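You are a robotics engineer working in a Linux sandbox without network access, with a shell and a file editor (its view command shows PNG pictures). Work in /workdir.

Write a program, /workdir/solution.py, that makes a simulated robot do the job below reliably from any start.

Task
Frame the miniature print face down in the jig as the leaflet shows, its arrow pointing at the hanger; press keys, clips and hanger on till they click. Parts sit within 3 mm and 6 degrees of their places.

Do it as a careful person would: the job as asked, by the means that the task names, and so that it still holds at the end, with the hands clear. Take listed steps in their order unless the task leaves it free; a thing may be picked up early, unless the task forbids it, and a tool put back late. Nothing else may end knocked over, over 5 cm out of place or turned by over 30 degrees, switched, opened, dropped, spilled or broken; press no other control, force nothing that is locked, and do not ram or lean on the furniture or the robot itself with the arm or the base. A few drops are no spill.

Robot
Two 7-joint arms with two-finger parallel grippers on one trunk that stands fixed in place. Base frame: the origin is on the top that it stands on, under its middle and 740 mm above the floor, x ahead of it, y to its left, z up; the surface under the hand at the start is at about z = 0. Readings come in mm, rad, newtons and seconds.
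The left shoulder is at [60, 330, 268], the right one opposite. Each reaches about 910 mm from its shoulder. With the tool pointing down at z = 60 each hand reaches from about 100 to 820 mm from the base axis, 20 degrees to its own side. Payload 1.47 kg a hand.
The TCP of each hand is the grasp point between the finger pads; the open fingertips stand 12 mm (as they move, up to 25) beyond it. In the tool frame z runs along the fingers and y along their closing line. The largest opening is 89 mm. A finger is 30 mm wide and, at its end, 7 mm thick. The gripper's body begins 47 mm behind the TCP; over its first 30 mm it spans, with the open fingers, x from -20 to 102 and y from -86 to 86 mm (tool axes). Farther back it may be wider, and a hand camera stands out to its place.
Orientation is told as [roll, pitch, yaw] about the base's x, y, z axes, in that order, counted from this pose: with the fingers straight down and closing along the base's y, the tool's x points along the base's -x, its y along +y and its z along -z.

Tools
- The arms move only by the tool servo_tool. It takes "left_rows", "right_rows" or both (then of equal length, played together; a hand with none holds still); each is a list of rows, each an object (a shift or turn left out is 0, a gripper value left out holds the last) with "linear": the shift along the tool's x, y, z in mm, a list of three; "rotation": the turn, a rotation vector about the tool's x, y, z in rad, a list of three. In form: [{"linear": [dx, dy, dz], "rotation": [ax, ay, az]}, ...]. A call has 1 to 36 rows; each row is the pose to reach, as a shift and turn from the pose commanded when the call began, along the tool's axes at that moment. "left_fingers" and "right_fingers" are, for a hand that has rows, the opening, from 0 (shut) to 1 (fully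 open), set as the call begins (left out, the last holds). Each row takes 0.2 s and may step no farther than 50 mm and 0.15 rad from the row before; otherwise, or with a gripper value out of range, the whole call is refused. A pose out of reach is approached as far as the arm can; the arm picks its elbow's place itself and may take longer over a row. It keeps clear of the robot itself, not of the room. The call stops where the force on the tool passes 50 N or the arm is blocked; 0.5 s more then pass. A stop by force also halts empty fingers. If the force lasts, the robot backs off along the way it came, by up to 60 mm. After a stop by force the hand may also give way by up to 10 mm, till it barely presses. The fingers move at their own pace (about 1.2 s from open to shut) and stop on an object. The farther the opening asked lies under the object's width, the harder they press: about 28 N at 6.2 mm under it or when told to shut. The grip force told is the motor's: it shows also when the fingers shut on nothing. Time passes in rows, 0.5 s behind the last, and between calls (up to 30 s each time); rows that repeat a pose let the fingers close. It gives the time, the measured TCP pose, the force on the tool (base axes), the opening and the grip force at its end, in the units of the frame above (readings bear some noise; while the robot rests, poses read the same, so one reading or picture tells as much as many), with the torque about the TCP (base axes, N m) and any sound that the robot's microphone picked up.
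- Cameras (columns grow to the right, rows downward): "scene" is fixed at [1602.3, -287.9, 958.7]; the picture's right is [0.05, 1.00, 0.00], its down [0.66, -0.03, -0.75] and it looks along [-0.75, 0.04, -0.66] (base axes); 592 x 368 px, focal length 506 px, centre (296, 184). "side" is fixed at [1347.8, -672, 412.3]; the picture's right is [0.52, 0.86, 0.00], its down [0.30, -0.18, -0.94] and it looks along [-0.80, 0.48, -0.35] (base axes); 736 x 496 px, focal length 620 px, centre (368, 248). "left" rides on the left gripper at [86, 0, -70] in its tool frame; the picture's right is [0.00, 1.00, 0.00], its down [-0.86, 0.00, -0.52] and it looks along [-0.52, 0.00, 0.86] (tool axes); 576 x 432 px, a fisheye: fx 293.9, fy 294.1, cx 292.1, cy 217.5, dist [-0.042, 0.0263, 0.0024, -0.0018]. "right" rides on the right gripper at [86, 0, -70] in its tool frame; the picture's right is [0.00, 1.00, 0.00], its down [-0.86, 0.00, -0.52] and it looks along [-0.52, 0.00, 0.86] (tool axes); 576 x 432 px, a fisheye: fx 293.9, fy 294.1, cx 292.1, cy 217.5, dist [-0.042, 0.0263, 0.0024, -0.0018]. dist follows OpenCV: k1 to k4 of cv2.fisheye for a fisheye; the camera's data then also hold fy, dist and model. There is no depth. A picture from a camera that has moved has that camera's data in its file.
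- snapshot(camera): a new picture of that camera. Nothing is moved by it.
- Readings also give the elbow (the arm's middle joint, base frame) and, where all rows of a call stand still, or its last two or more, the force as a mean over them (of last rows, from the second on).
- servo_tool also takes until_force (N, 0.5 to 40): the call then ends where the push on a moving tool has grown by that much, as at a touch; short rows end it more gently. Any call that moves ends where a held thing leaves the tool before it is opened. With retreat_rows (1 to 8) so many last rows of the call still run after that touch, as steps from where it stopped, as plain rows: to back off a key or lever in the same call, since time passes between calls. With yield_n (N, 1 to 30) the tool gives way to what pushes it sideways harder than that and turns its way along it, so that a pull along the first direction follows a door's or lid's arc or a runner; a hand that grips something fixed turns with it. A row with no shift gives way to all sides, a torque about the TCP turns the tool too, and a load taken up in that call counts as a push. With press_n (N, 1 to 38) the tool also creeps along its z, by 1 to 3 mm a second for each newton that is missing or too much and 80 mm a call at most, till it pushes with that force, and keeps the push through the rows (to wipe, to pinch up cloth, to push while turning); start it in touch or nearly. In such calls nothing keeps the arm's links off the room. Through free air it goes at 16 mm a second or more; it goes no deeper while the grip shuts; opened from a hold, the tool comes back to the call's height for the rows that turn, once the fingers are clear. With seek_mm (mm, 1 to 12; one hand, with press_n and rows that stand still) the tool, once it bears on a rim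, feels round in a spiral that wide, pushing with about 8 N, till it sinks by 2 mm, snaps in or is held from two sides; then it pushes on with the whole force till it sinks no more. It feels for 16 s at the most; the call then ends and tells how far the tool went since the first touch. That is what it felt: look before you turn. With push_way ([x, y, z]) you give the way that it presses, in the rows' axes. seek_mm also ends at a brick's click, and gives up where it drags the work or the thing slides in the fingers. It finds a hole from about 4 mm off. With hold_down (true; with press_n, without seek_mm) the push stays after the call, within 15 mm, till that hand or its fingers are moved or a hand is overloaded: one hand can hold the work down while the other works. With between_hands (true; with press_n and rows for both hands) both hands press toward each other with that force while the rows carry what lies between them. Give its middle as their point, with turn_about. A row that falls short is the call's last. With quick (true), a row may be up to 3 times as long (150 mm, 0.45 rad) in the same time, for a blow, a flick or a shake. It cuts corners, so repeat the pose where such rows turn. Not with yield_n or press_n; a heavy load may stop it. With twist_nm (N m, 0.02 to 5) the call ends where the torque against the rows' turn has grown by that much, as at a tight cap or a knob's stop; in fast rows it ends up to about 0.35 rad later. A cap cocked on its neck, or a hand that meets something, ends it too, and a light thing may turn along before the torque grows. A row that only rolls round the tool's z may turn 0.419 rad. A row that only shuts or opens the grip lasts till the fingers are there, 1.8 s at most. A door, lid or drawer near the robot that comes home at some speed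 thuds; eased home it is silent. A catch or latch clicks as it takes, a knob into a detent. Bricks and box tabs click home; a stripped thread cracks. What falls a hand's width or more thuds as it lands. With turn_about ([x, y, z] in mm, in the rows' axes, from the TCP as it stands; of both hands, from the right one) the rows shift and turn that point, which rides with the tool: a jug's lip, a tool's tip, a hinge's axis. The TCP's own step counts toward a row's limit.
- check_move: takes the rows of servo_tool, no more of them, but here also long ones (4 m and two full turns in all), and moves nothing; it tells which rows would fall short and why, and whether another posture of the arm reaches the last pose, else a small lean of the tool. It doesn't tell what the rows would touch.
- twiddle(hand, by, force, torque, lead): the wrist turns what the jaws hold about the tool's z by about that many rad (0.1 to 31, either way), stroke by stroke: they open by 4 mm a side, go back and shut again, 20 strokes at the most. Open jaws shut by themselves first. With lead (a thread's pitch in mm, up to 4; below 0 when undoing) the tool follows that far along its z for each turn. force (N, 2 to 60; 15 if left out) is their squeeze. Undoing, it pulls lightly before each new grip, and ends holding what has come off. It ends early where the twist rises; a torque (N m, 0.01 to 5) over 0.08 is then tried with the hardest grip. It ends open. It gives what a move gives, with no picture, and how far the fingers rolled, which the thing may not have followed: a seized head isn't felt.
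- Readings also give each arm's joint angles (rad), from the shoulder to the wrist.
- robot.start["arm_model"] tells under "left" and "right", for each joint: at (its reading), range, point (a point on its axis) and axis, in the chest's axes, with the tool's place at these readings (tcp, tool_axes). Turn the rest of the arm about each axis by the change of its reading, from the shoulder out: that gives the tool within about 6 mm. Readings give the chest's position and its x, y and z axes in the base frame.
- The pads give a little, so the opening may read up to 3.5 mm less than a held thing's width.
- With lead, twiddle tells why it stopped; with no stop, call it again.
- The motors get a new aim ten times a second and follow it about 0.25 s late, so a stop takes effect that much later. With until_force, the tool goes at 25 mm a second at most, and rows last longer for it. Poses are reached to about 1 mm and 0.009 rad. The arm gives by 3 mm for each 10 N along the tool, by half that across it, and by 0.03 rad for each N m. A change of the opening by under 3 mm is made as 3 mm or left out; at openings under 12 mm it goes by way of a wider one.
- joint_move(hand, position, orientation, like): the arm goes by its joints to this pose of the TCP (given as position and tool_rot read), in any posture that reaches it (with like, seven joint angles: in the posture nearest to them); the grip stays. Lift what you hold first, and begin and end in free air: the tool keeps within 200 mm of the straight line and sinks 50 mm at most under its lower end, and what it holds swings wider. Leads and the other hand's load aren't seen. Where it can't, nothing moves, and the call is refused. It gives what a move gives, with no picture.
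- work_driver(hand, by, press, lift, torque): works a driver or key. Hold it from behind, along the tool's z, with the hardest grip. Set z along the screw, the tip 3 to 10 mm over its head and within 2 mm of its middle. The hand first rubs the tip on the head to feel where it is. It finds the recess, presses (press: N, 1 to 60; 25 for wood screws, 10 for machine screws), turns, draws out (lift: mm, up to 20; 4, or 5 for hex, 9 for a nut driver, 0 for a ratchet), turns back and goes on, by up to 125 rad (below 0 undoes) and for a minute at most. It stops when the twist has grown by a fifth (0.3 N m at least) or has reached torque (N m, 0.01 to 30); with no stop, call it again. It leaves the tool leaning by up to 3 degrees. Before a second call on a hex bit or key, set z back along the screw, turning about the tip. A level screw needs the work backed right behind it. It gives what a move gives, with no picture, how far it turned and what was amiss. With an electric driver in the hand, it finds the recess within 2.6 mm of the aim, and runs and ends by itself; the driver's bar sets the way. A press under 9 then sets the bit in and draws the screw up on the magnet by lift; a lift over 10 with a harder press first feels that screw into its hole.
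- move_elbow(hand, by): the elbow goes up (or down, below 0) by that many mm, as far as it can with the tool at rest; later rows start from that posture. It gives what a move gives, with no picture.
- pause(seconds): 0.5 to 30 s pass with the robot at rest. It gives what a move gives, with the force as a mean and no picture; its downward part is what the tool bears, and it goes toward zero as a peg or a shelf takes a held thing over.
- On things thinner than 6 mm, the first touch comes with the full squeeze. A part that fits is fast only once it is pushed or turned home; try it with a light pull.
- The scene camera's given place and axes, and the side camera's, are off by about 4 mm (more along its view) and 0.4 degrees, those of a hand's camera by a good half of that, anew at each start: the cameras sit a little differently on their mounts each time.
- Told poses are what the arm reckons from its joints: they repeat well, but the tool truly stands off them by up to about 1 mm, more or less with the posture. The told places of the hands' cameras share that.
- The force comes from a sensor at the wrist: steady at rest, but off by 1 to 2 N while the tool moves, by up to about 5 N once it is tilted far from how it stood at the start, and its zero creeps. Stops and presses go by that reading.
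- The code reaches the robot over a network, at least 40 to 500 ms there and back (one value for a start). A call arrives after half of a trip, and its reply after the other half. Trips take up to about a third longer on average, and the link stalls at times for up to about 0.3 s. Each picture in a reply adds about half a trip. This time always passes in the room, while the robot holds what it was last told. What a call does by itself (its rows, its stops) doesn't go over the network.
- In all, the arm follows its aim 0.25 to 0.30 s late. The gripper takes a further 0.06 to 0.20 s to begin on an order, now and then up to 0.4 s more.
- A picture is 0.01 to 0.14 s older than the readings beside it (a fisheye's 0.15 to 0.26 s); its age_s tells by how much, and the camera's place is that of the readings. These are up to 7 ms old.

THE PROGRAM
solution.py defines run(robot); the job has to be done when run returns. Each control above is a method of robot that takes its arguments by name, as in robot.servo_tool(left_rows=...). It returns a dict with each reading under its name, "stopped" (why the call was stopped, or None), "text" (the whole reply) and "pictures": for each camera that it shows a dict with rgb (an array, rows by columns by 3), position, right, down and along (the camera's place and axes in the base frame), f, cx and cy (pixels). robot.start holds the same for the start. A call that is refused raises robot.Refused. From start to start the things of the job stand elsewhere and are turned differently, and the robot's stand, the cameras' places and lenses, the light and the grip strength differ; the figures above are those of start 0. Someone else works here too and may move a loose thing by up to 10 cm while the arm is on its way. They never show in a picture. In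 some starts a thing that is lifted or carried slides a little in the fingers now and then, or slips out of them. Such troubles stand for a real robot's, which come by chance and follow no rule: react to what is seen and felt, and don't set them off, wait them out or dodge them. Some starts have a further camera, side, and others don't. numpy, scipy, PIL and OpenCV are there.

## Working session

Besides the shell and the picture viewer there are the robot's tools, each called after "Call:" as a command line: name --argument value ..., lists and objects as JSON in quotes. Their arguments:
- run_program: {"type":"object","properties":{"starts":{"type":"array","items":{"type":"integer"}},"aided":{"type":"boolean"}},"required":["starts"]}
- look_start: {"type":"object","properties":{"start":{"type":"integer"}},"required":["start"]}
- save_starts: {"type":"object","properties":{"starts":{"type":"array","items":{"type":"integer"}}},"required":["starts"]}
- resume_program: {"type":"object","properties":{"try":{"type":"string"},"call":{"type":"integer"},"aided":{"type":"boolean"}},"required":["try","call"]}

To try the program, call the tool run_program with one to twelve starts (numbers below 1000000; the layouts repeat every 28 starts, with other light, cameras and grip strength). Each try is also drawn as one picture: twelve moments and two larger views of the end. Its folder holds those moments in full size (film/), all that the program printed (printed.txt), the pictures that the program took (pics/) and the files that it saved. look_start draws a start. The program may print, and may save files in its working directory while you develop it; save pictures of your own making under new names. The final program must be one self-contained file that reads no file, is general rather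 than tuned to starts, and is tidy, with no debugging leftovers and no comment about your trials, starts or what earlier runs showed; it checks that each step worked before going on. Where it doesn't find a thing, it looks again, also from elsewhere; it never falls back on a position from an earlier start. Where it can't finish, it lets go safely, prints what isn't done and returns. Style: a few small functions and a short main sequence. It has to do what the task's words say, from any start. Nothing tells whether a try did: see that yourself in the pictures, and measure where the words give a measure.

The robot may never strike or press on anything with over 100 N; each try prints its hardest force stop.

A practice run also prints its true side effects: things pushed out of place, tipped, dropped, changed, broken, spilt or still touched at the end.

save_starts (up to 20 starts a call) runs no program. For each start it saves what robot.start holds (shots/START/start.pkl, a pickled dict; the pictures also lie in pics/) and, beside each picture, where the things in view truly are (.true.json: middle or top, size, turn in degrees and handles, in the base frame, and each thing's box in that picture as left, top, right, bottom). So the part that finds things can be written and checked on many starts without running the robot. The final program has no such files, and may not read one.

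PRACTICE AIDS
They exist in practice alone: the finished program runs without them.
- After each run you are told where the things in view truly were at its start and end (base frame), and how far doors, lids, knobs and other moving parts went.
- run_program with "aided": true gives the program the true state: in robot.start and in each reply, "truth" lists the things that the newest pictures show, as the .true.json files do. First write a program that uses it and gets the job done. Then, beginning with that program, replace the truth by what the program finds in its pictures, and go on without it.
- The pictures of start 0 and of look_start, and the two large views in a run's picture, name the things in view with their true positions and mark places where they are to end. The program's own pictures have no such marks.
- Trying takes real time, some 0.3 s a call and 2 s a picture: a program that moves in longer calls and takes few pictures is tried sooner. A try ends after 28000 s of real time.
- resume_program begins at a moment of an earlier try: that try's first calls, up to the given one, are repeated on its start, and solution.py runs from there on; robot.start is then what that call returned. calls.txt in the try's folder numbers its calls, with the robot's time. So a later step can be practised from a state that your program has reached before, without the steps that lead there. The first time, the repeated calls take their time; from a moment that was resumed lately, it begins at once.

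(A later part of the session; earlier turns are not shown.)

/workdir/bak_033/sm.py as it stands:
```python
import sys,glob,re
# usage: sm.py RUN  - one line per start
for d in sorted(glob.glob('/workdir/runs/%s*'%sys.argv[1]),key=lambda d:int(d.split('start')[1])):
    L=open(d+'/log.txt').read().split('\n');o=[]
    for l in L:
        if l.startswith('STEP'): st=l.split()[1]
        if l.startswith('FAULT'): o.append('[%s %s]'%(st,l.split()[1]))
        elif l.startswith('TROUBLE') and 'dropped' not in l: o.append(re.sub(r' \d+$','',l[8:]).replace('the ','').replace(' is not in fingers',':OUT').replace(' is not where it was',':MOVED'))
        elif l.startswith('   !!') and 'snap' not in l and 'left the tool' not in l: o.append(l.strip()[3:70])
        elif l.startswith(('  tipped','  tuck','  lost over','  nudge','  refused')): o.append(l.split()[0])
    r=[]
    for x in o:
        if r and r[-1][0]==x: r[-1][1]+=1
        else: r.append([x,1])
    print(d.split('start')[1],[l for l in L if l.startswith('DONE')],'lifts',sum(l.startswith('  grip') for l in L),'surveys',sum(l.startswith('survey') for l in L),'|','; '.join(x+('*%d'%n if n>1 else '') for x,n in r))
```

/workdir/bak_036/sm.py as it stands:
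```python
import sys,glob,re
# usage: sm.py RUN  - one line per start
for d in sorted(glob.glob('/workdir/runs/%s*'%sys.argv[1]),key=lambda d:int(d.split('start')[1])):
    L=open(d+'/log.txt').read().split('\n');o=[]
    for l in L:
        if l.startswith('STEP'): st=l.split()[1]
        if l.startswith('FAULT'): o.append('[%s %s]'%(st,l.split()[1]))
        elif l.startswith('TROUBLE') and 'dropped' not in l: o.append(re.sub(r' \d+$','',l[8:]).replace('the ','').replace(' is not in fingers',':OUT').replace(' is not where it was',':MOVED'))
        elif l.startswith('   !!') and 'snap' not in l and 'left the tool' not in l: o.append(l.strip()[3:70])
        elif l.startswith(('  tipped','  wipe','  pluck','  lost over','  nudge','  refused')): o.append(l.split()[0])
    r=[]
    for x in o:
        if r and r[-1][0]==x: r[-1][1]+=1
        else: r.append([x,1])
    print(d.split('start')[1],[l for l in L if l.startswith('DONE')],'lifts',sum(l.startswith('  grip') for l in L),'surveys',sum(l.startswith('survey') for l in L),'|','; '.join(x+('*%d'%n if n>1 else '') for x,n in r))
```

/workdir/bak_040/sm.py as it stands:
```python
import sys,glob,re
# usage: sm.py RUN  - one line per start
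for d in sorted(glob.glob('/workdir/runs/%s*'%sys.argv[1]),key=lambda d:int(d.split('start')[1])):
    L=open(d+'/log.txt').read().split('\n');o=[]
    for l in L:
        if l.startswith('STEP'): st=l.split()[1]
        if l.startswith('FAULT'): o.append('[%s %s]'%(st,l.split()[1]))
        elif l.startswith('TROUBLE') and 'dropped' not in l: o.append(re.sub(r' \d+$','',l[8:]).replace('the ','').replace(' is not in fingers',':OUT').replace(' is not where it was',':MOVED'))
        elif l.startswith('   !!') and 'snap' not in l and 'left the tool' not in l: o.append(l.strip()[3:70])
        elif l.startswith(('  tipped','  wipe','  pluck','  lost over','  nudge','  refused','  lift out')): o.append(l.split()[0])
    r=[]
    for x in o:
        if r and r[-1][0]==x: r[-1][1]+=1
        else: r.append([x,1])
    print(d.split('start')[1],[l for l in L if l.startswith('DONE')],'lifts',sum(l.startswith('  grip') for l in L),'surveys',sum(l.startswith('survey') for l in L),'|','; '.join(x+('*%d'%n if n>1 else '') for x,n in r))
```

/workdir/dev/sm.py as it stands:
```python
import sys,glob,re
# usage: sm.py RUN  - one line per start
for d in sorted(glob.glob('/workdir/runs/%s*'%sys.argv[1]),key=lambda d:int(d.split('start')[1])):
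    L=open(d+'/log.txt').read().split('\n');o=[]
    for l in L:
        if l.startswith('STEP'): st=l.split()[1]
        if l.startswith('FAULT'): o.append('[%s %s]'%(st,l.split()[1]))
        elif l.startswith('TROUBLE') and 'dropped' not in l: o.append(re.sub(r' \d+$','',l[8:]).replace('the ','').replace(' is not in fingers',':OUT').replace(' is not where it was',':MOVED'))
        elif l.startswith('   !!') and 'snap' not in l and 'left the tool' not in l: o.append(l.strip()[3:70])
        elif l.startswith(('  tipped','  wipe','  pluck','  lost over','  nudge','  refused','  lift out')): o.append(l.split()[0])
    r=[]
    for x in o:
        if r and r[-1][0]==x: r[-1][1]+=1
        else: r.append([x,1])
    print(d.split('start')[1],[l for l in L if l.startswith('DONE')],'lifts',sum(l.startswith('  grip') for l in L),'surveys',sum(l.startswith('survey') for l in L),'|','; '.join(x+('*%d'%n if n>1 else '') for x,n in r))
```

```bash
cd /workdir; ls; ls dev; wc -l dev/p[0-9]_*.py; python3 dev/sm.py 040
```

```text
__pycache__
bak_027
bak_028
bak_033
bak_035
bak_036
bak_040
dev
pics
runs
shots
solution.py
start0
coarse.pkl
data.py
e_clip.py
e_flat.py
e_jm.py
e_reach.py
e_steps.py
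e_topple.py
ed.py
exp_head.py
f.sh
fingers0.py
fit0.py
head.py
kin0.py
lib.py
looks.py
mk.sh
mkexp.py
mkfinal.py
p1_geom.py
p2_view.py
p3_find.py
p4_arm.py
p5_survey.py
p6_parts.py
p7_bench.py
p8_steps.py
p9_main.py
sheet.py
sm.py
sol.py
st.py
t.py
t1.py
t2.py
t3.py
t4.py
t5.py
t_arm.py
t_coarse.py
t_far.py
t_find.py
t_links.py
t_rail.py
t_surv.py
t_survey.py
tr.py
x24.pkl
   204 dev/p1_geom.py
   152 dev/p2_view.py
    93 dev/p3_find.py
   201 dev/p4_arm.py
    65 dev/p5_survey.py
   328 dev/p6_parts.py
   534 dev/p7_bench.py
   276 dev/p8_steps.py
   109 dev/p9_main.py
  1962 total
58 ['DONE 17 []'] lifts 28 surveys 28 | long rail:OUT; right arm was stopped on its way; [6 transit]; refused; right arm was stopped on its way; [9 edge]; nudge; wipe*2; nudge; wipe*2; nudge; wipe*2; nudge; wipe*2; nudge; wipe*2; nudge; wipe*2; no mat can be got at; nudge; wipe*2; nudge; wipe*2; nudge; wipe*2; nudge; wipe*2; no mat can be got at; nudge; wipe*2; nudge; wipe*2; nudge; wipe*2; nudge; wipe*2; no mat can be got at; nudge; wipe*10; [11 edge]; [16 transit]
59 ['DONE 17 []'] lifts 29 surveys 21 | [0 edge]; long rail:MOVED; [9 edge]; nudge; wipe*2; nudge; wipe*2; nudge; wipe*2; nudge; wipe*2; nudge; wipe*2; nudge; wipe*2; nudge; wipe*2; nudge; wipe*2; no mat can be got at; pluck; [11 edge]; backing:OUT; [12 edge]; tipped
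60 ['DONE 8 []'] lifts 13 surveys 10 | [0 transit]; [408 edge]; nudge; wipe*2; pane can't be got at*7
61 ['DONE 10 []'] lifts 14 surveys 19 | [408 edge]; nudge; wipe*2; nudge; wipe*2; nudge; wipe*2; nudge; wipe*2; nudge; wipe*2; nudge; wipe*2; nudge; wipe*2; nudge; wipe*2; nudge; wipe*2; pluck; [10 edge]; face-up print can't be got at*7
62 ['DONE 9 []'] lifts 22 surveys 17 | long rail:MOVED; [7 transit]; lift; a key was on its head; refused; tipped*2; [8 edge]; [9 transit]; mat can't be got at*7
63 ['DONE 17 []'] lifts 28 surveys 16 | [1 edge]; fingers met something beside long rail; long rail:OUT; [408 edge]; nudge; wipe*2; nudge; wipe*2; pluck; pane:OUT; pluck; pane:OUT; pluck; backing:OUT; [11 transit]; right arm was stopped on its way; [15 transit]
64 ['DONE 11 []'] lifts 25 surveys 22 | right arm was stopped on its way*2; nudge; wipe*2; pluck; pane:OUT; [9 edge]; nudge; wipe*2; nudge; wipe*2; nudge; wipe*2; nudge; wipe*2; nudge; wipe*2; nudge; wipe*2; no mat can be got at; pluck; [11 edge]; backing's top end can't be told*7
65 ['DONE 17 []'] lifts 39 surveys 33 | lost; long rail is not in its place; right arm was stopped on its way; tipped; lift; a key was on its head; refused; tipped*2; [10 transit]; pluck*2; print:OUT; pluck; print:OUT; pluck; print:OUT; pluck*6; print:OUT; pluck; print:OUT; pluck*5; [11 edge]; [14 transit]; tipped; right arm was stopped on its way
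66 ['DONE 17 []'] lifts 25 surveys 16 | [0 edge]; [408 edge]; nudge; wipe*2; pluck; pane:OUT; pluck; no pane is in sight and free*2; [11 transit]; no clip is in sight and free; [16 edge]; nudge; wipe*2; nudge; wipe*2; tipped
67 ['DONE 17 []'] lifts 27 surveys 12 | long rail:MOVED; no clear way for right arm; right arm was stopped on its way; [9 transit]; [10 edge]; nudge; wipe*2; pluck; right arm was stopped on its way; tipped; [16 transit]
```

```bash
cd /workdir/dev; cat p7_bench.py
```

```text
# ---------------------------------------------------------------- the bench

LEFT_PARK = pose(350, 330, 330, yaw=-0.6 * np.pi)
RIGHT_PARK = pose(80, -130, 150, np.pi / 2)
HOVER = 50.0
TILTS = (0.0, 0.3, 0.5, 0.7, 0.85, 1.0)


class Bench:
    """The two arms, the jig and all that is known about the parts. trails tells where each kind was last moved from and to,
    misses in which poses the hand has tried something that didn't get it any further."""

    def __init__(self, robot):
        self.robot, self.right, self.left = robot, Arm(robot, "right"), Arm(robot, "left")
        self.jig = self.board = None
        self.fitted, self.loose, self.rests, self.misses = [], [], [], []
        self.trails = {kind: [] for kind in KIT}
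        self.surveys, self.depth_error, self.flaws = 0, 0.0, []

    def find_place(self):
        """Finds the jig and the leaflet. Where the hands hide the jig, they rise and the cameras look again."""
        pictures = self.robot.start["pictures"]
        for _ in range(3):
            views = [View(picture, opening=FULL_OPEN if name in ("left", "right") else None) for name, picture in pictures.items()]
            jig = find_jig(views)
            if jig is not None:
                break
            self.left.shift(y=60, z=70, hold=2)
            self.right.shift(z=70, hold=2)
            pictures = {name: self.robot.snapshot(camera=name)["pictures"][name] for name in pictures}
        else:
            raise Trouble("the jig is not in sight")
        self.left.leaflet = self.right.leaflet = find_leaflet(views, jig)
        self.left.travel(LEFT_PARK, floor=170)
        self.jig = calibrate(self.right, jig)
        self.board, self.fitted = self.jig @ pose(-JIG_ON_BOARD), [Part(PLATE, self.jig)]
        self.left.leaflet = self.right.leaflet = measure_leaflet(self.right)

    def survey(self):
        """Looks over the whole board, each time from another side, for the loose parts that aren't where they were."""
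        self.right.set_opening(FULL_OPEN)
        views = survey_views(self.right, self.board, (0, 1.3, -0.6, 0.6, -1.3)[self.surveys % 5])
        self.follow_jig(best_views(views, self.jig[:3, 3], 4))
        gone = [part for part in self.fitted if self.pushed_out(part, views)] + [part for part in self.loose if self.moved(part, views)]
        for part in gone:
            (self.loose if part in self.loose else self.fitted).remove(part)
            self.trails[part.kind.family] = [part.place] + self.trails[part.kind.family][:2]
        print('gone', [part.kind.name for part in gone])
        for kind in filter(self.missing, KIT):
            for find in candidates(kind, views, self.board, self.loose + self.fitted, self.trails[kind]):
                self.loose += [self.recognised(part, gone) for part in self.confirmed(find, views)]
                if not self.missing(kind):
                    break
        self.surveys += 1
        print('survey', ' '.join('%s:%.2f' % (p.kind.name[:8], p.score) for p in self.loose if p.kind is not BLOCK), 'missing', [k.name for k in KIT if k is not BLOCK and self.missing(k)])

    def follow_jig(self, views):
        """The jig stands loose on the board. Where it has been pushed, all that is fitted in it has gone along."""
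        seeds = [self.jig] + [self.jig @ pose(x, y, yaw=turn) for x, y, turn in TRIALS[1:9, :3] * (12, 12, 0.12)]
        best = max(narrowed(views, JIG, seeds, (7, 7, 0, 0, 0, 0.06)), key=lambda found: found.support, default=Fit(self.jig))
        shift = best.place @ inv(self.jig)
        print('  jig', best.support, six_of(inv(self.jig) @ best.place)[[0, 1, 5]] * [1, 1, 57])
        if best.support > 0.5 and apart(best.place, self.jig) + 70 * abs(yaw_of(shift)) > 1.2:
            self.jig = best.place
            for part in self.fitted:
                part.place = shift @ part.place

    def missing(self, kind):
        return KIT[kind] > sum(part.kind.family is kind for part in self.loose + self.fitted)

    def moved(self, part, views):
        """Whether a loose part is no longer at its place. If it is, that place is brought up to date."""
        spread = (3, 3, 0.5, 0, 0, 3 / part.kind.shape.radius)
        found = fit(best_views(views, part.place[:3, 3], 4), part.kind.shape, part.place, spread, self.hiding(part))
        if found.support > 0.68:
            part.place = levelled(found.place)
        return found.support <= 0.68

    def pushed_out(self, part, views):
        """Whether a rail that no key holds yet has left its place in the jig."""
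        if part.kind not in RAILS or self.keys_in(part):
            return False
        others = [(other.kind.shape, other.place) for other in self.fitted if other is not part]
        found = fit(best_views(views, part.place[:3, 3], 4), part.kind.shape, part.place, (4, 4, 1, 0.02, 0.02, 0.04), others)
        print('  rail', found.support, six_of(inv(part.place) @ found.place))
        return found.support < 0.45 or apart(found.place, part.place) > 3

    def confirmed(self, find, views):
        """The part that a find turns out to be, in a list; else an empty one. A small part may have fallen, and gets a closer look."""
        if any(mistaken(find, other) for other in self.around(find)):
            return []
        if self.surveys and find.kind in RAILS + SHEETS and find.support < 0.8:
            fits = resting_fits(find.kind, views, find.place, TRIALS[:9, :3] * (2, 6, 0), self.board, self.around(find))
            find.place = levelled(max(fits + [find], key=lambda found: found.support).place)
        if find.kind is PRINT and any(shows_picture(view, find.place) for view in best_views(views, find.place[:3, 3], 1)):
            find.kind = FACE_UP
        if not self.surveys or find.kind not in FALLEN:
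            return [find] * bool(find.score > (0.17 if find.kind is PANE else 0.28))
        part = examine(self.right, find, self.board, self.around(find))
        if part.kind in FALLEN[KEY] and self.trails[KEY] and apply(inv(part.place), self.trails[KEY][0][:3, 3])[0] > 0:
            part.place = part.place @ pose(yaw=np.pi)
        return [part] * bool(part.score > 0.6 and not any(mistaken(part, other) for other in self.around(part)))

    def recognised(self, part, gone):
        """A part that turns up again just where it was is the same as before."""
        same = [old for old in gone if old.kind.family is part.kind.family and overlap(part, old) > 0.8
                and np.linalg.norm((old.place - part.place)[:3, 3]) < 2.5]
        return same[0] if same else replace(part, found=self.surveys)

    def hiding(self, part):
        """Shape and pose of all that may hide some of the part."""
        return [(other.kind.shape, other.place) for other in self.around(part) if other.place[2, 3] >= part.place[2, 3] - 6]

    def around(self, part, within=70):
        return [other for other in self.loose + self.fitted if other is not part
                and apart(other.place, part.place) < other.kind.shape.radius + part.kind.shape.radius + within]

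    def covers(self, part):
        """The loose parts that lie on this one."""
        return [other for other in self.around(part) if other in self.loose and other.kind is not BLOCK
                and overlap(part, other) > 0.01 and rests_on(other, part)]

    def misgiving(self, hand):
        """A cost for trying once more what has failed."""
        return 35 * sum(apart(hand, miss) < 12 and abs((inv(miss) @ hand)[1, 1]) > 0.98 for miss in self.misses)

    def frame_parts(self, kinds):
        return [part for part in self.fitted if part.kind in kinds]

    def keys_in(self, rail):
        pockets = [rail.place @ pose(end * (rail.kind.shape.high[0] - 16)) for end in (1, -1)]
        return [key for key in self.loose + self.fitted if key.kind.family is KEY and min(apart(key.place, pocket) for pocket in pockets) < 5
                and abs(key.place[2, 3] - rail.place[2, 3] - 4) < 6]


# ---------------------------------------------------------------- choosing grips and free spots

@dataclass
class Grip:
    """The hand's pose in a part's frame, the part's width there, and how awkward that is."""
    hand: np.ndarray
    width: float
    cost: float = 0.0


def grip_at(x, yaw, tip, width, tilt=0.0):
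    """A tilted hand pinches with the fingers' lower corner."""
    corner = pose(-5 / np.tan(2 * tilt), pitch=-tilt) @ pose(15) if tilt else pose()
    return Grip(pose(x, 0, tip, yaw) @ corner @ pose(z=tip_depth(width)), width)


def finger_room(hand, width, others, spare=3.0):
    """How far the fingers, opened by the spare on each side, stay from other parts; negative where they hit one."""
    for margin in (0.5, 2, 4, 6):
        slabs = [(15, width / 2, 7, 0), (15, width / 2, 7, 8), (9, width / 2, 14, 13), (18, width / 2, 21, 32), (22, 0, 70, 68)]
        points = np.array([(x, side * y, up - tip_depth(width)) for half, inner, thick, up in slabs for side in (1, -1)
                           for x in np.linspace(-half - margin, half + margin, 11)
                           for y in np.linspace(inner + 1, inner + spare + thick + margin, 6)])
        points = apply(hand, points)
        for other in others:
            local = apply(inv(other.place), points)
            if (local[:, 2] < other.kind.shape.span(local)[1] + 0.2).any():
                return margin - 2
    return 6


def awkwardness(arm, hand):
    """A cost for lack of room, at a pose and on the way down to it."""
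    return 0.6 * (ROOMY - arm.room(hand, HOVER))


def best_grip(bench, arm, part, grips, seats=()):
    """The least awkward of the grips, for taking the part and bringing it to one of the seats; or None."""
    best = None
    for grip in sorted(grips, key=lambda grip: grip.cost):
        if best and grip.cost >= best.cost:
            break
        tips = apply(part.place @ grip.hand, np.c_[box(15, grip.width / 2), np.full(4, -tip_depth(grip.width))])
        if (tips[:, 2] < heights(tips, bench.board, ()) - 1).any():
            continue
        fingers = finger_room(part.place @ grip.hand, grip.width, bench.around(part))
        cost = grip.cost + 1.5 * (6 - fingers) + bench.misgiving(part.place @ grip.hand)
        if fingers < 0 or (best and cost >= best.cost):
            continue
        cost += awkwardness(arm, part.place @ grip.hand)
        if cost < 100:
            cost += min([awkwardness(arm, seat @ grip.hand) for seat in seats] or [0])
        if cost < (best.cost if best else 100):
            best = Grip(grip.hand, grip.width, cost)
    return best


def fitting_grips(kind):
    """The part's grips, the cheapest being those that leave most of it in the camera's view."""
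    grips = [grip_at(*grip) for grip in kind.grips]
    for grip in grips:
        ahead = inv(grip.hand)[0, 3] - (20 if kind in SHEETS else 0)
        turn = abs(wrap(yaw_of(grip.hand), kind.shape.period if kind is CLIP else np.pi))
        grip.cost = 0.12 * abs(ahead) + 3 * turn + 40 * tilt_of(grip.hand)
    return grips


def towing_grips(arm, part):
    """Grips for which the hand may lean outward, so as to reach far, or stand off the middle of a small part, to keep off a wall."""
    outward = np.arctan2(*(part.place[:2, 3] - arm.shoulder[:2])[::-1])
    grips = []
    for tow, tilt in product(part.kind.tows, TILTS[:1] if part.kind in SHEETS else TILTS):
        turn = abs(wrap(yaw_of(part.place) + tow[1] - outward))
        cost = 3 * tilt + tilt * turn + 0.1 * abs(tow[0]) + 9 * (tow[3] < 5)
        asides = (0, 10, -10, 17, -17) if part.kind.family in FALLEN and not tilt else (0,)
        if not tilt or turn < 1.3:
            grips += [Grip(grip_at(*tow, tilt).hand @ pose(aside), tow[3], cost + 0.4 * abs(aside)) for aside in asides]
    return grips


def free_spots(bench, arm, part, turns, count):
    """For each turn of the part so many places on the board where it can be put down, with their costs, the cheapest first."""
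    points = ground(bench.board, BOARD_HALF, BOARD_Z, 3.0)
    free = heights(points, bench.board, bench.loose + bench.fitted + bench.rests) <= BOARD_Z
    gaps = 3 * cv2.distanceTransform(np.uint8(free), cv2.DIST_L2, 3) * on_board(points, bench.board, 12)
    reach, way = (np.linalg.norm(points[..., :2] - point[:2], axis=2) for point in (arm.shoulder, part.place[:3, 3]))
    spots = []
    for turn in turns:
        yaw = yaw_of(part.place) + turn
        gap = cv2.erode(gaps, np.uint8(pattern(part.kind.shape, yaw - yaw_of(bench.board), 3.0, 5) > 0), borderValue=0)
        cost = np.where(gap > 7, 0.5 * np.maximum(35 - gap, 0) + 0.05 * np.maximum(abs(reach - 500) - 90, 0) + 0.01 * way + abs(turn), np.inf)
        for _ in range(count):
            row, col = np.unravel_index(cost.argmin(), cost.shape)
            spots.append((cost[row, col], pose(*points[row, col], yaw)))
            cv2.circle(cost, (int(col), int(row)), 9, np.inf, -1)
    return sorted((spot for spot in spots if np.isfinite(spot[0])), key=lambda spot: spot[0])


def spot_for(bench, held):
    """The free spot where the held part is easiest to put down and to take up again."""
    arm, kind, best, least = held.arm, held.part.kind, None, 100
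    now = Part(kind, held.place())
    for cost, spot in free_spots(bench, arm, now, np.arange(-8, 8) * np.pi / 8, 14):
        if cost > least - 3:
            break
        hand = held.hand_for(spot)
        cost += awkwardness(arm, hand) if finger_room(hand, held.width, bench.around(Part(kind, spot))) > 1 else np.inf
        again = cost < least and best_grip(bench, getattr(bench, kind.side), Part(kind, spot), fitting_grips(kind))
        if again and cost + again.cost * (kind not in SHEETS) < least:
            best, least = spot, cost + again.cost * (kind not in SHEETS)
    print('  spot', least)
    return held.part.place if best is None else best


def tipping_pose(bench, held):
    """A pose in which the hand, tipped far back, can set a fallen part on a free spot."""
    arm = held.arm
    tops = cKDTree(np.vstack([footprint(other, 4.0) + (0, 0, other.kind.shape.height) for other in bench.loose + bench.fitted + bench.rests]))
    for (_, spot), turn in product(free_spots(bench, arm, held.part, [0], 120), (-1.6, 1.6, -2.1, 2.1, -1.1, 1.1, -2.6)):
        outward = np.arctan2(*(spot[:2, 3] - arm.shoulder[:2])[::-1])
        hand = pose(*spot[:3, 3], outward + turn, -1.12) @ pose(15, 0, tip_depth(held.width))
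        gaps = tops.query(apply(hand, HAND_BALLS[:, :3]))[0] - HAND_BALLS[:, 3]
        if on_board(spot[:3, 3], bench.board, 30) and gaps.min() > 4 and arm.room(hand, HOVER) > 12:
            return hand
    raise Trouble("no free spot for the %s" % held.part.kind.name)


# ---------------------------------------------------------------- handling one part

@dataclass
class Held:
    """A part in a hand, its pose in the hand's frame and its width between the fingers."""
    arm: Arm
    part: Part
    in_hand: np.ndarray
    width: float

    def __post_init__(self):
        shape = self.part.kind.shape
        corners = np.array(list(product(*zip([*shape.low, 0], [*shape.high, shape.height]))))
        self.arm.load, self.arm.held = np.vstack([FINGERTIPS, apply(self.in_hand, corners)]), self

    def hand_for(self, place):
        return place @ inv(self.in_hand)

    def height_over(self, place):
        return (self.place() - place)[2, 3]

    def still_held(self):
        return abs(self.arm.opening - self.width) < 4 and self.arm.squeeze > 4

    def check(self):
        if not self.still_held():
            raise Trouble("the %s is not in the fingers" % self.part.kind.name)

    def locate(self, view):
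        """Finds the part in a picture: it sits as it was gripped, or has slid down in the fingers. False if it isn't there."""
        kind, guess = self.part.kind, view.hand @ self.in_hand
        axes, turn = abs(self.in_hand[:3, :3].T), 0.2 if kind is CLIP else 0.015
        steady, slid = (fit([view], kind.shape, raised(guess, -down), np.r_[axes @ shifts, axes @ (0, tip, turn)])
                        for down, shifts, tip in ((0, (2.0, 1.5, 0.4), 0.02), (3.5, (0.6, 1.0, 3.5), 0.08)))
        found = slid if slid.support > steady.support + (0.08 if apart(steady.place, guess) < 1.2 else -0.05) else steady
        print('  held', 'SLID' if found is slid else '', *['%.2f %s' % (f.support, six_of(inv(guess) @ f.place) * [1, 1, 1, 57, 57, 57]) for f in (steady, slid)])
        clear = found.support > (0.3 if kind is KEY else 0.45)
        if clear:
            self.in_hand = inv(view.hand) @ found.place
        return clear

    def release(self, spare=3.5):
        self.arm.set_opening(self.width + 2 * spare)
        self.arm.load, self.arm.held = FINGERTIPS, None

    def place(self):
        return self.arm.hand @ self.in_hand


def shut_on(arm, kind, width):
    """Sheets are held lightly, lest they buckle."""
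    arm.set_opening(width - 2 if kind in SHEETS and kind is not BACKING else max(width - 7, 0))


def pick(bench, arm, part, grip):
    """Looks at the part once more, takes it and lifts it."""
    kind, others = part.kind, bench.around(part)
    if arm is bench.left:
        bench.right.travel(bench.jig @ RIGHT_PARK)
    arm.travel(raised(part.place @ grip.hand, HOVER), HOVER)
    arm.set_opening(min(grip.width + 45, FULL_OPEN))
    bench.loose.remove(part)
    bench.trails[kind.family] = [part.place]
    seen = fit([arm.look()], kind.shape, part.place, (5, 5, 0.5 if arm is bench.right else 3, 0, 0, 4 / kind.shape.radius), bench.hiding(part))
    print('  pick', kind.name, 'support %.2f' % seen.support, six_of(inv(part.place) @ seen.place)[[0, 1, 2, 5]], 'cost %.1f tilt %.1f width %d' % (grip.cost, tilt_of(grip.hand), grip.width), 'twist', arm.joints[2])
    if seen.support < 0.5:
        raise Trouble("the %s is not where it was" % kind.name)
    if arm is bench.right:
        part.place = seen.place
    hand = part.place @ grip.hand
    bench.misses.append(hand)
    spare = 3 + np.clip(finger_room(hand, grip.width, others) - 1.5, 0, 4)
    if kind in SHEETS and tilt_of(grip.hand) > 0.1:
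        hand, spare = raised(hand, -2), min(spare, 4)
    arm.glide(raised(hand, 22), opening=grip.width + 2 * spare, hold=4)
    arm.glide(hand, speed=25, until_force=4, hold=1)
    if (arm.hand - part.place @ grip.hand)[2, 3] > 2:
        raise Trouble("the fingers met something beside the %s" % kind.name)
    shut_on(arm, kind, grip.width)
    print('  grip', arm.opening, arm.squeeze, (arm.hand - hand)[:3, 3], 'twist', arm.joints[2])
    held = Held(arm, part, inv(arm.hand) @ part.place, grip.width)
    held.in_hand[1, 3] = inv(grip.hand)[1, 3]
    held.check()
    if kind in SHEETS and abs(part.place[2, 3] - BOARD_Z - BLOCK.shape.height) < 2:
        bench.rests.append(Part(REST, part.place))
    arm.shift(z=HOVER, speed=80, hold=2)
    held.check()
    if arm is bench.right and not held.locate(arm.look()):
        arm.touch_down(HOVER + 1)
        held.release(5)
        raise Trouble("the %s sits badly in the fingers" % kind.name)
    bench.misses.pop()
    return held


def put_down(bench, held):
    """Sets the held part on a free spot of the board."""
    arm, part = held.arm, held.part
    spot = spot_for(bench, held)
    arm.travel(held.hand_for(raised(spot, 20)), 20)
    held.check()
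    arm.touch_down(22)
    print('  put down', (inv(bench.jig) @ spot)[:2, 3], held.height_over(spot))
    held.release(5)
    arm.shift(z=HOVER)
    part.place = spot
    bench.loose.append(part)


def wipe(arm, hand, way, opening=0, floor=SAFE_Z):
    """Feels for the surface at about this pose and draws the fingertips along just over it, by that much or till they meet a stop."""
    arm.set_opening(opening)
    arm.travel(raised(hand, 20), 20, floor)
    arm.touch_down(23)
    start, back = raised(arm.goal, 0.7), -3 * way / np.linalg.norm(way)
    print('  wipe down', (arm.hand - hand)[:3, 3], arm.force)
    arm.shift(*back + (0, 0, 4))
    arm.glide(pose(*back / 3) @ start, hold=1)
    arm.glide(pose(*way) @ start, speed=20, until_force=5, hold=1)
    print('  wipe', (arm.hand - hand)[:3, 3], way, bool(arm.stopped), arm.force)
    arm.shift(*back)
    arm.shift(z=30)


def plucking_grips(bench, part):
    """A part's pose as if it lay level, and grips in which the fingers stand level around it, however it leans."""
    shape = part.kind.shape
    centre = pose(*(shape.low + shape.high) / 2, shape.height / 2)
    level = pose(*(part.place @ centre)[:3, 3], yaw_of(part.place)) @ inv(centre)
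    points = apply(inv(level) @ part.place, shape.edges[:, :3])
    widths = {yaw: 2 * abs(apply(pose(yaw=-yaw), points)[:, 1]).max() for yaw in np.arange(-4, 4) * np.pi / 4}
    grips = [(0, yaw, shape.height / 2 - 2, width + 4) for yaw, width in widths.items()]
    if part.kind in RAILS + SHEETS:
        level[2, 3] = heights(footprint(part), bench.board, bench.around(part)).min()
        grips = both_ways((x, 0, 0.7, np.ptp(points[:, 1]), 0.25) for x in (0, 25, -25, 45, -45))
    return level, [Grip(inv(part.place) @ level @ grip_at(*grip).hand, grip[3], 0.1 * abs(grip[0]) + grip[3] - min(widths.values())) for grip in grips]


def pushes(bench, part):
    """The ways to push a part with both fingertips, which lean forward lest they climb it: merit, first pose, shift and opening."""
    others, points, grips = bench.around(part, 130), footprint(part, 3.0), plucking_grips(bench, part)[1]
    taken = cKDTree(np.vstack([footprint(other, 4.0)[:, :2] for other in others]))
    for axes, side, aside in product((part.place, bench.jig), np.arange(4) * np.pi / 2, (0, 5, -5, 10, -10)):
        line = pose(*points.mean(0)[:2], 0, yaw_of(axes) + side) @ pose(y=aside)
        local, ahead = apply(inv(line), points), line[:3, 0]
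        opening = np.clip(np.ptp(local[:, 1]) - 20 - 2 * abs(aside), 0, 45)
        back = local[:, 0].min() - 5 - 0.25 * part.kind.shape.height
        floor = heights(apply(line, np.c_[box(2, opening / 2 + 7, back), np.zeros(4)]), bench.board, others).max()
        hand = line @ pose(back, 0, floor, np.pi, -0.25) @ pose(15, 0, tip_depth(opening))
        met = local[[np.argmin(local[:, 0] + 50 * (abs(local[:, 1] - y) > 4)) for y in (opening / 2 + 3, -opening / 2 - 3)]]
        fault = 0.3 * abs(aside) + 0.3 * np.ptp(met[:, 0]) + 0.3 * max(floor - local[:, 2].min(), 0)
        rubs = [np.mean(heights(points + length * ahead, bench.board, others) > points[:, 2] + 2) for length in range(0, 121, 5)]
        for length in range(0, 121, 5) if floor < met[:, 2].min() + 2.5 else ():
            shift, way = pose(*length * ahead), (length + met[:, 0].min() - back) * ahead
            if (rubs[length // 5] > min(rubs[:length // 5 + 1]) + 0.012 or not on_board(apply(shift, points), bench.board, 3).all()
                    or finger_room(pose(*way) @ raised(hand, 1), opening, others, 0) < 0):
                break
            if length in (20, 35, 55, 85, 120) and finger_room(raised(hand, 1), opening, others, 0) >= 0:
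                room = max(finger_room(shift @ part.place @ grip.hand, grip.width, others) for grip in grips[::2])
                gap = np.minimum(taken.query(apply(shift, points)[:, :2])[0], 20).mean()
                yield 4 * min(room, 2) + gap - 0.03 * length - fault, hand, way, opening


def nudge(bench, part):
    """Pushes a part that the fingers can't get around to where they can."""
    arm = bench.right
    for merit, hand, way, opening in sorted(pushes(bench, part), key=lambda push: bench.misgiving(push[1]) - push[0]):
        if min(arm.room(hand, HOVER), arm.room(pose(*way) @ hand, HOVER)) > 5:
            print('  nudge', part.kind.name, merit, part.place[:3, 3], way)
            bench.loose.remove(part)
            bench.trails[part.kind.family] = [pose(*way) @ part.place, part.place]
            bench.misses.append(hand)
            return wipe(arm, hand, way, opening)
    raise Trouble("the %s can't be got at" % part.kind.name)


def pluck(bench, part):
    """Takes a part that leans or is hemmed in as well as it can be taken, so that it can settle on a free spot."""
    arm, (level, grips) = bench.right, plucking_grips(bench, part)
    grip = best_grip(bench, arm, part, grips)
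    if grip is None:
        return nudge(bench, part)
    hand = part.place @ grip.hand
    bench.loose.remove(part)
    bench.misses.append(hand)
    arm.set_opening(grip.width + 6)
    arm.travel(raised(hand, 25), 25)
    arm.touch_down(28)
    for under in (2, 5, 8) if part.kind in SHEETS else (grip.width,):
        arm.set_opening(grip.width - under)
        if arm.squeeze > 8:
            break
    print('  pluck', part.kind.name, grip.width, arm.opening, arm.squeeze, (arm.hand - hand)[:3, 3])
    held = Held(arm, part, inv(arm.hand) @ (part.place if part.kind in FALLEN[CLIP] else level), max(arm.opening, 9))
    arm.shift(z=HOVER, speed=80, hold=2)
    held.check()
    put_down(bench, held)


def move_away(bench, part):
    """Takes a part that is in the way, or too far off, to a free spot within easy reach."""
    grip = best_grip(bench, bench.right, part, towing_grips(bench.right, part) + fitting_grips(part.kind))
    if grip is None:
        return pluck(bench, part)
    put_down(bench, pick(bench, bench.right, part, grip))


def set_upright(bench, part):
    """Gives a fallen part a quarter turn toward its base."""
    arm = bench.right
    grip = best_grip(bench, arm, part, fitting_grips(part.kind))
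    if grip is None:
        return move_away(bench, part)
    held = pick(bench, arm, part, grip)
    arm.travel(raised(tipping_pose(bench, held), 25), 25)
    held.check()
    arm.touch_down(28)
    print('  tipped', arm.hand[:3, 3], arm.joints, arm.clearance(arm.joints))
    bench.trails[part.kind.family] = [pose(*-60 * arm.hand[:3, 0]) @ held.place()]
    held.release(6)
    arm.shift(z=HOVER)


def tidy(bench):
    """Surveys the board, rights what leans or has fallen over, and takes what is loose out of the rails and off the jig."""
    for _ in range(9):
        bench.survey()
        small = [part for part in bench.loose if part.kind.family in FALLEN]
        chores = ([(pluck, part) for part in small if tilt_of(part.place) > 0.3]
                  + [(pluck, part) for part in bench.loose if part.kind in SHEETS and part.kind is not BACKING and abs(part.place[2, 1]) > 0.1]
                  + [(move_away, key) for rail in bench.loose if rail.kind in RAILS for key in bench.keys_in(rail)]
                  + [(set_upright, part) for part in small if part.kind not in FALLEN]
                  + [(move_away, part) for part in bench.loose if part.kind is not BLOCK and overlap(part, bench.fitted[0]) > 0.05])
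        if not chores:
            return
        chore, part = chores[0]
        chore(bench, part)


def take(bench, kind, seats=()):
    """Takes the handiest loose part of the kind, first clearing what lies on it or drawing it nearer."""
    arm, grips = getattr(bench, kind.side), fitting_grips(kind)
    for _ in range(4):
        parts = [part for part in bench.loose if part.kind is kind]
        free = [part for part in parts if not bench.covers(part)]
        options = [(best_grip(bench, arm, part, grips, seats), part) for part in free]
        grip, part = min(options, key=lambda option: option[0].cost if option[0] else np.inf, default=(None, None))
        if grip and (grip.cost < 10 or kind in SHEETS or arm.room(part.place @ grip.hand) > 15):
            return pick(bench, arm, part, grip)
        tows = [(best_grip(bench, bench.right, part, towing_grips(bench.right, part)), part) for part in free]
        if any(tow for tow, _ in tows):
            move_away(bench, min(tows, key=lambda option: option[0].cost if option[0] else np.inf)[1])
        else:
            move_away(bench, obstacle(bench, kind, parts))
            bench.survey()
    raise Trouble("no %s can be got at" % kind.name)


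def obstacle(bench, kind, parts):
    """The loose part that has to give way: the nearest to these, else one of them. One that wasn't found may lie under the backing."""
    movable = [other for other in bench.loose if other.kind is not BLOCK and not bench.covers(other)]
    if parts:
        outline = cKDTree(footprint(parts[0])[:, :2])
        gaps = {other: outline.query(footprint(other)[:, :2])[0].min() + 12 * (other is parts[0]) for other in movable}
        suspects = sorted((other for other in gaps if gaps[other] < 13), key=gaps.get)
    else:
        suspects = [other for other in movable if other.kind is BACKING and other.place[2, 3] > BOARD_Z + 1 and kind not in RAILS]
    if not suspects:
        raise Trouble("no %s is in sight and free" % kind.name)
    return suspects[0]
```

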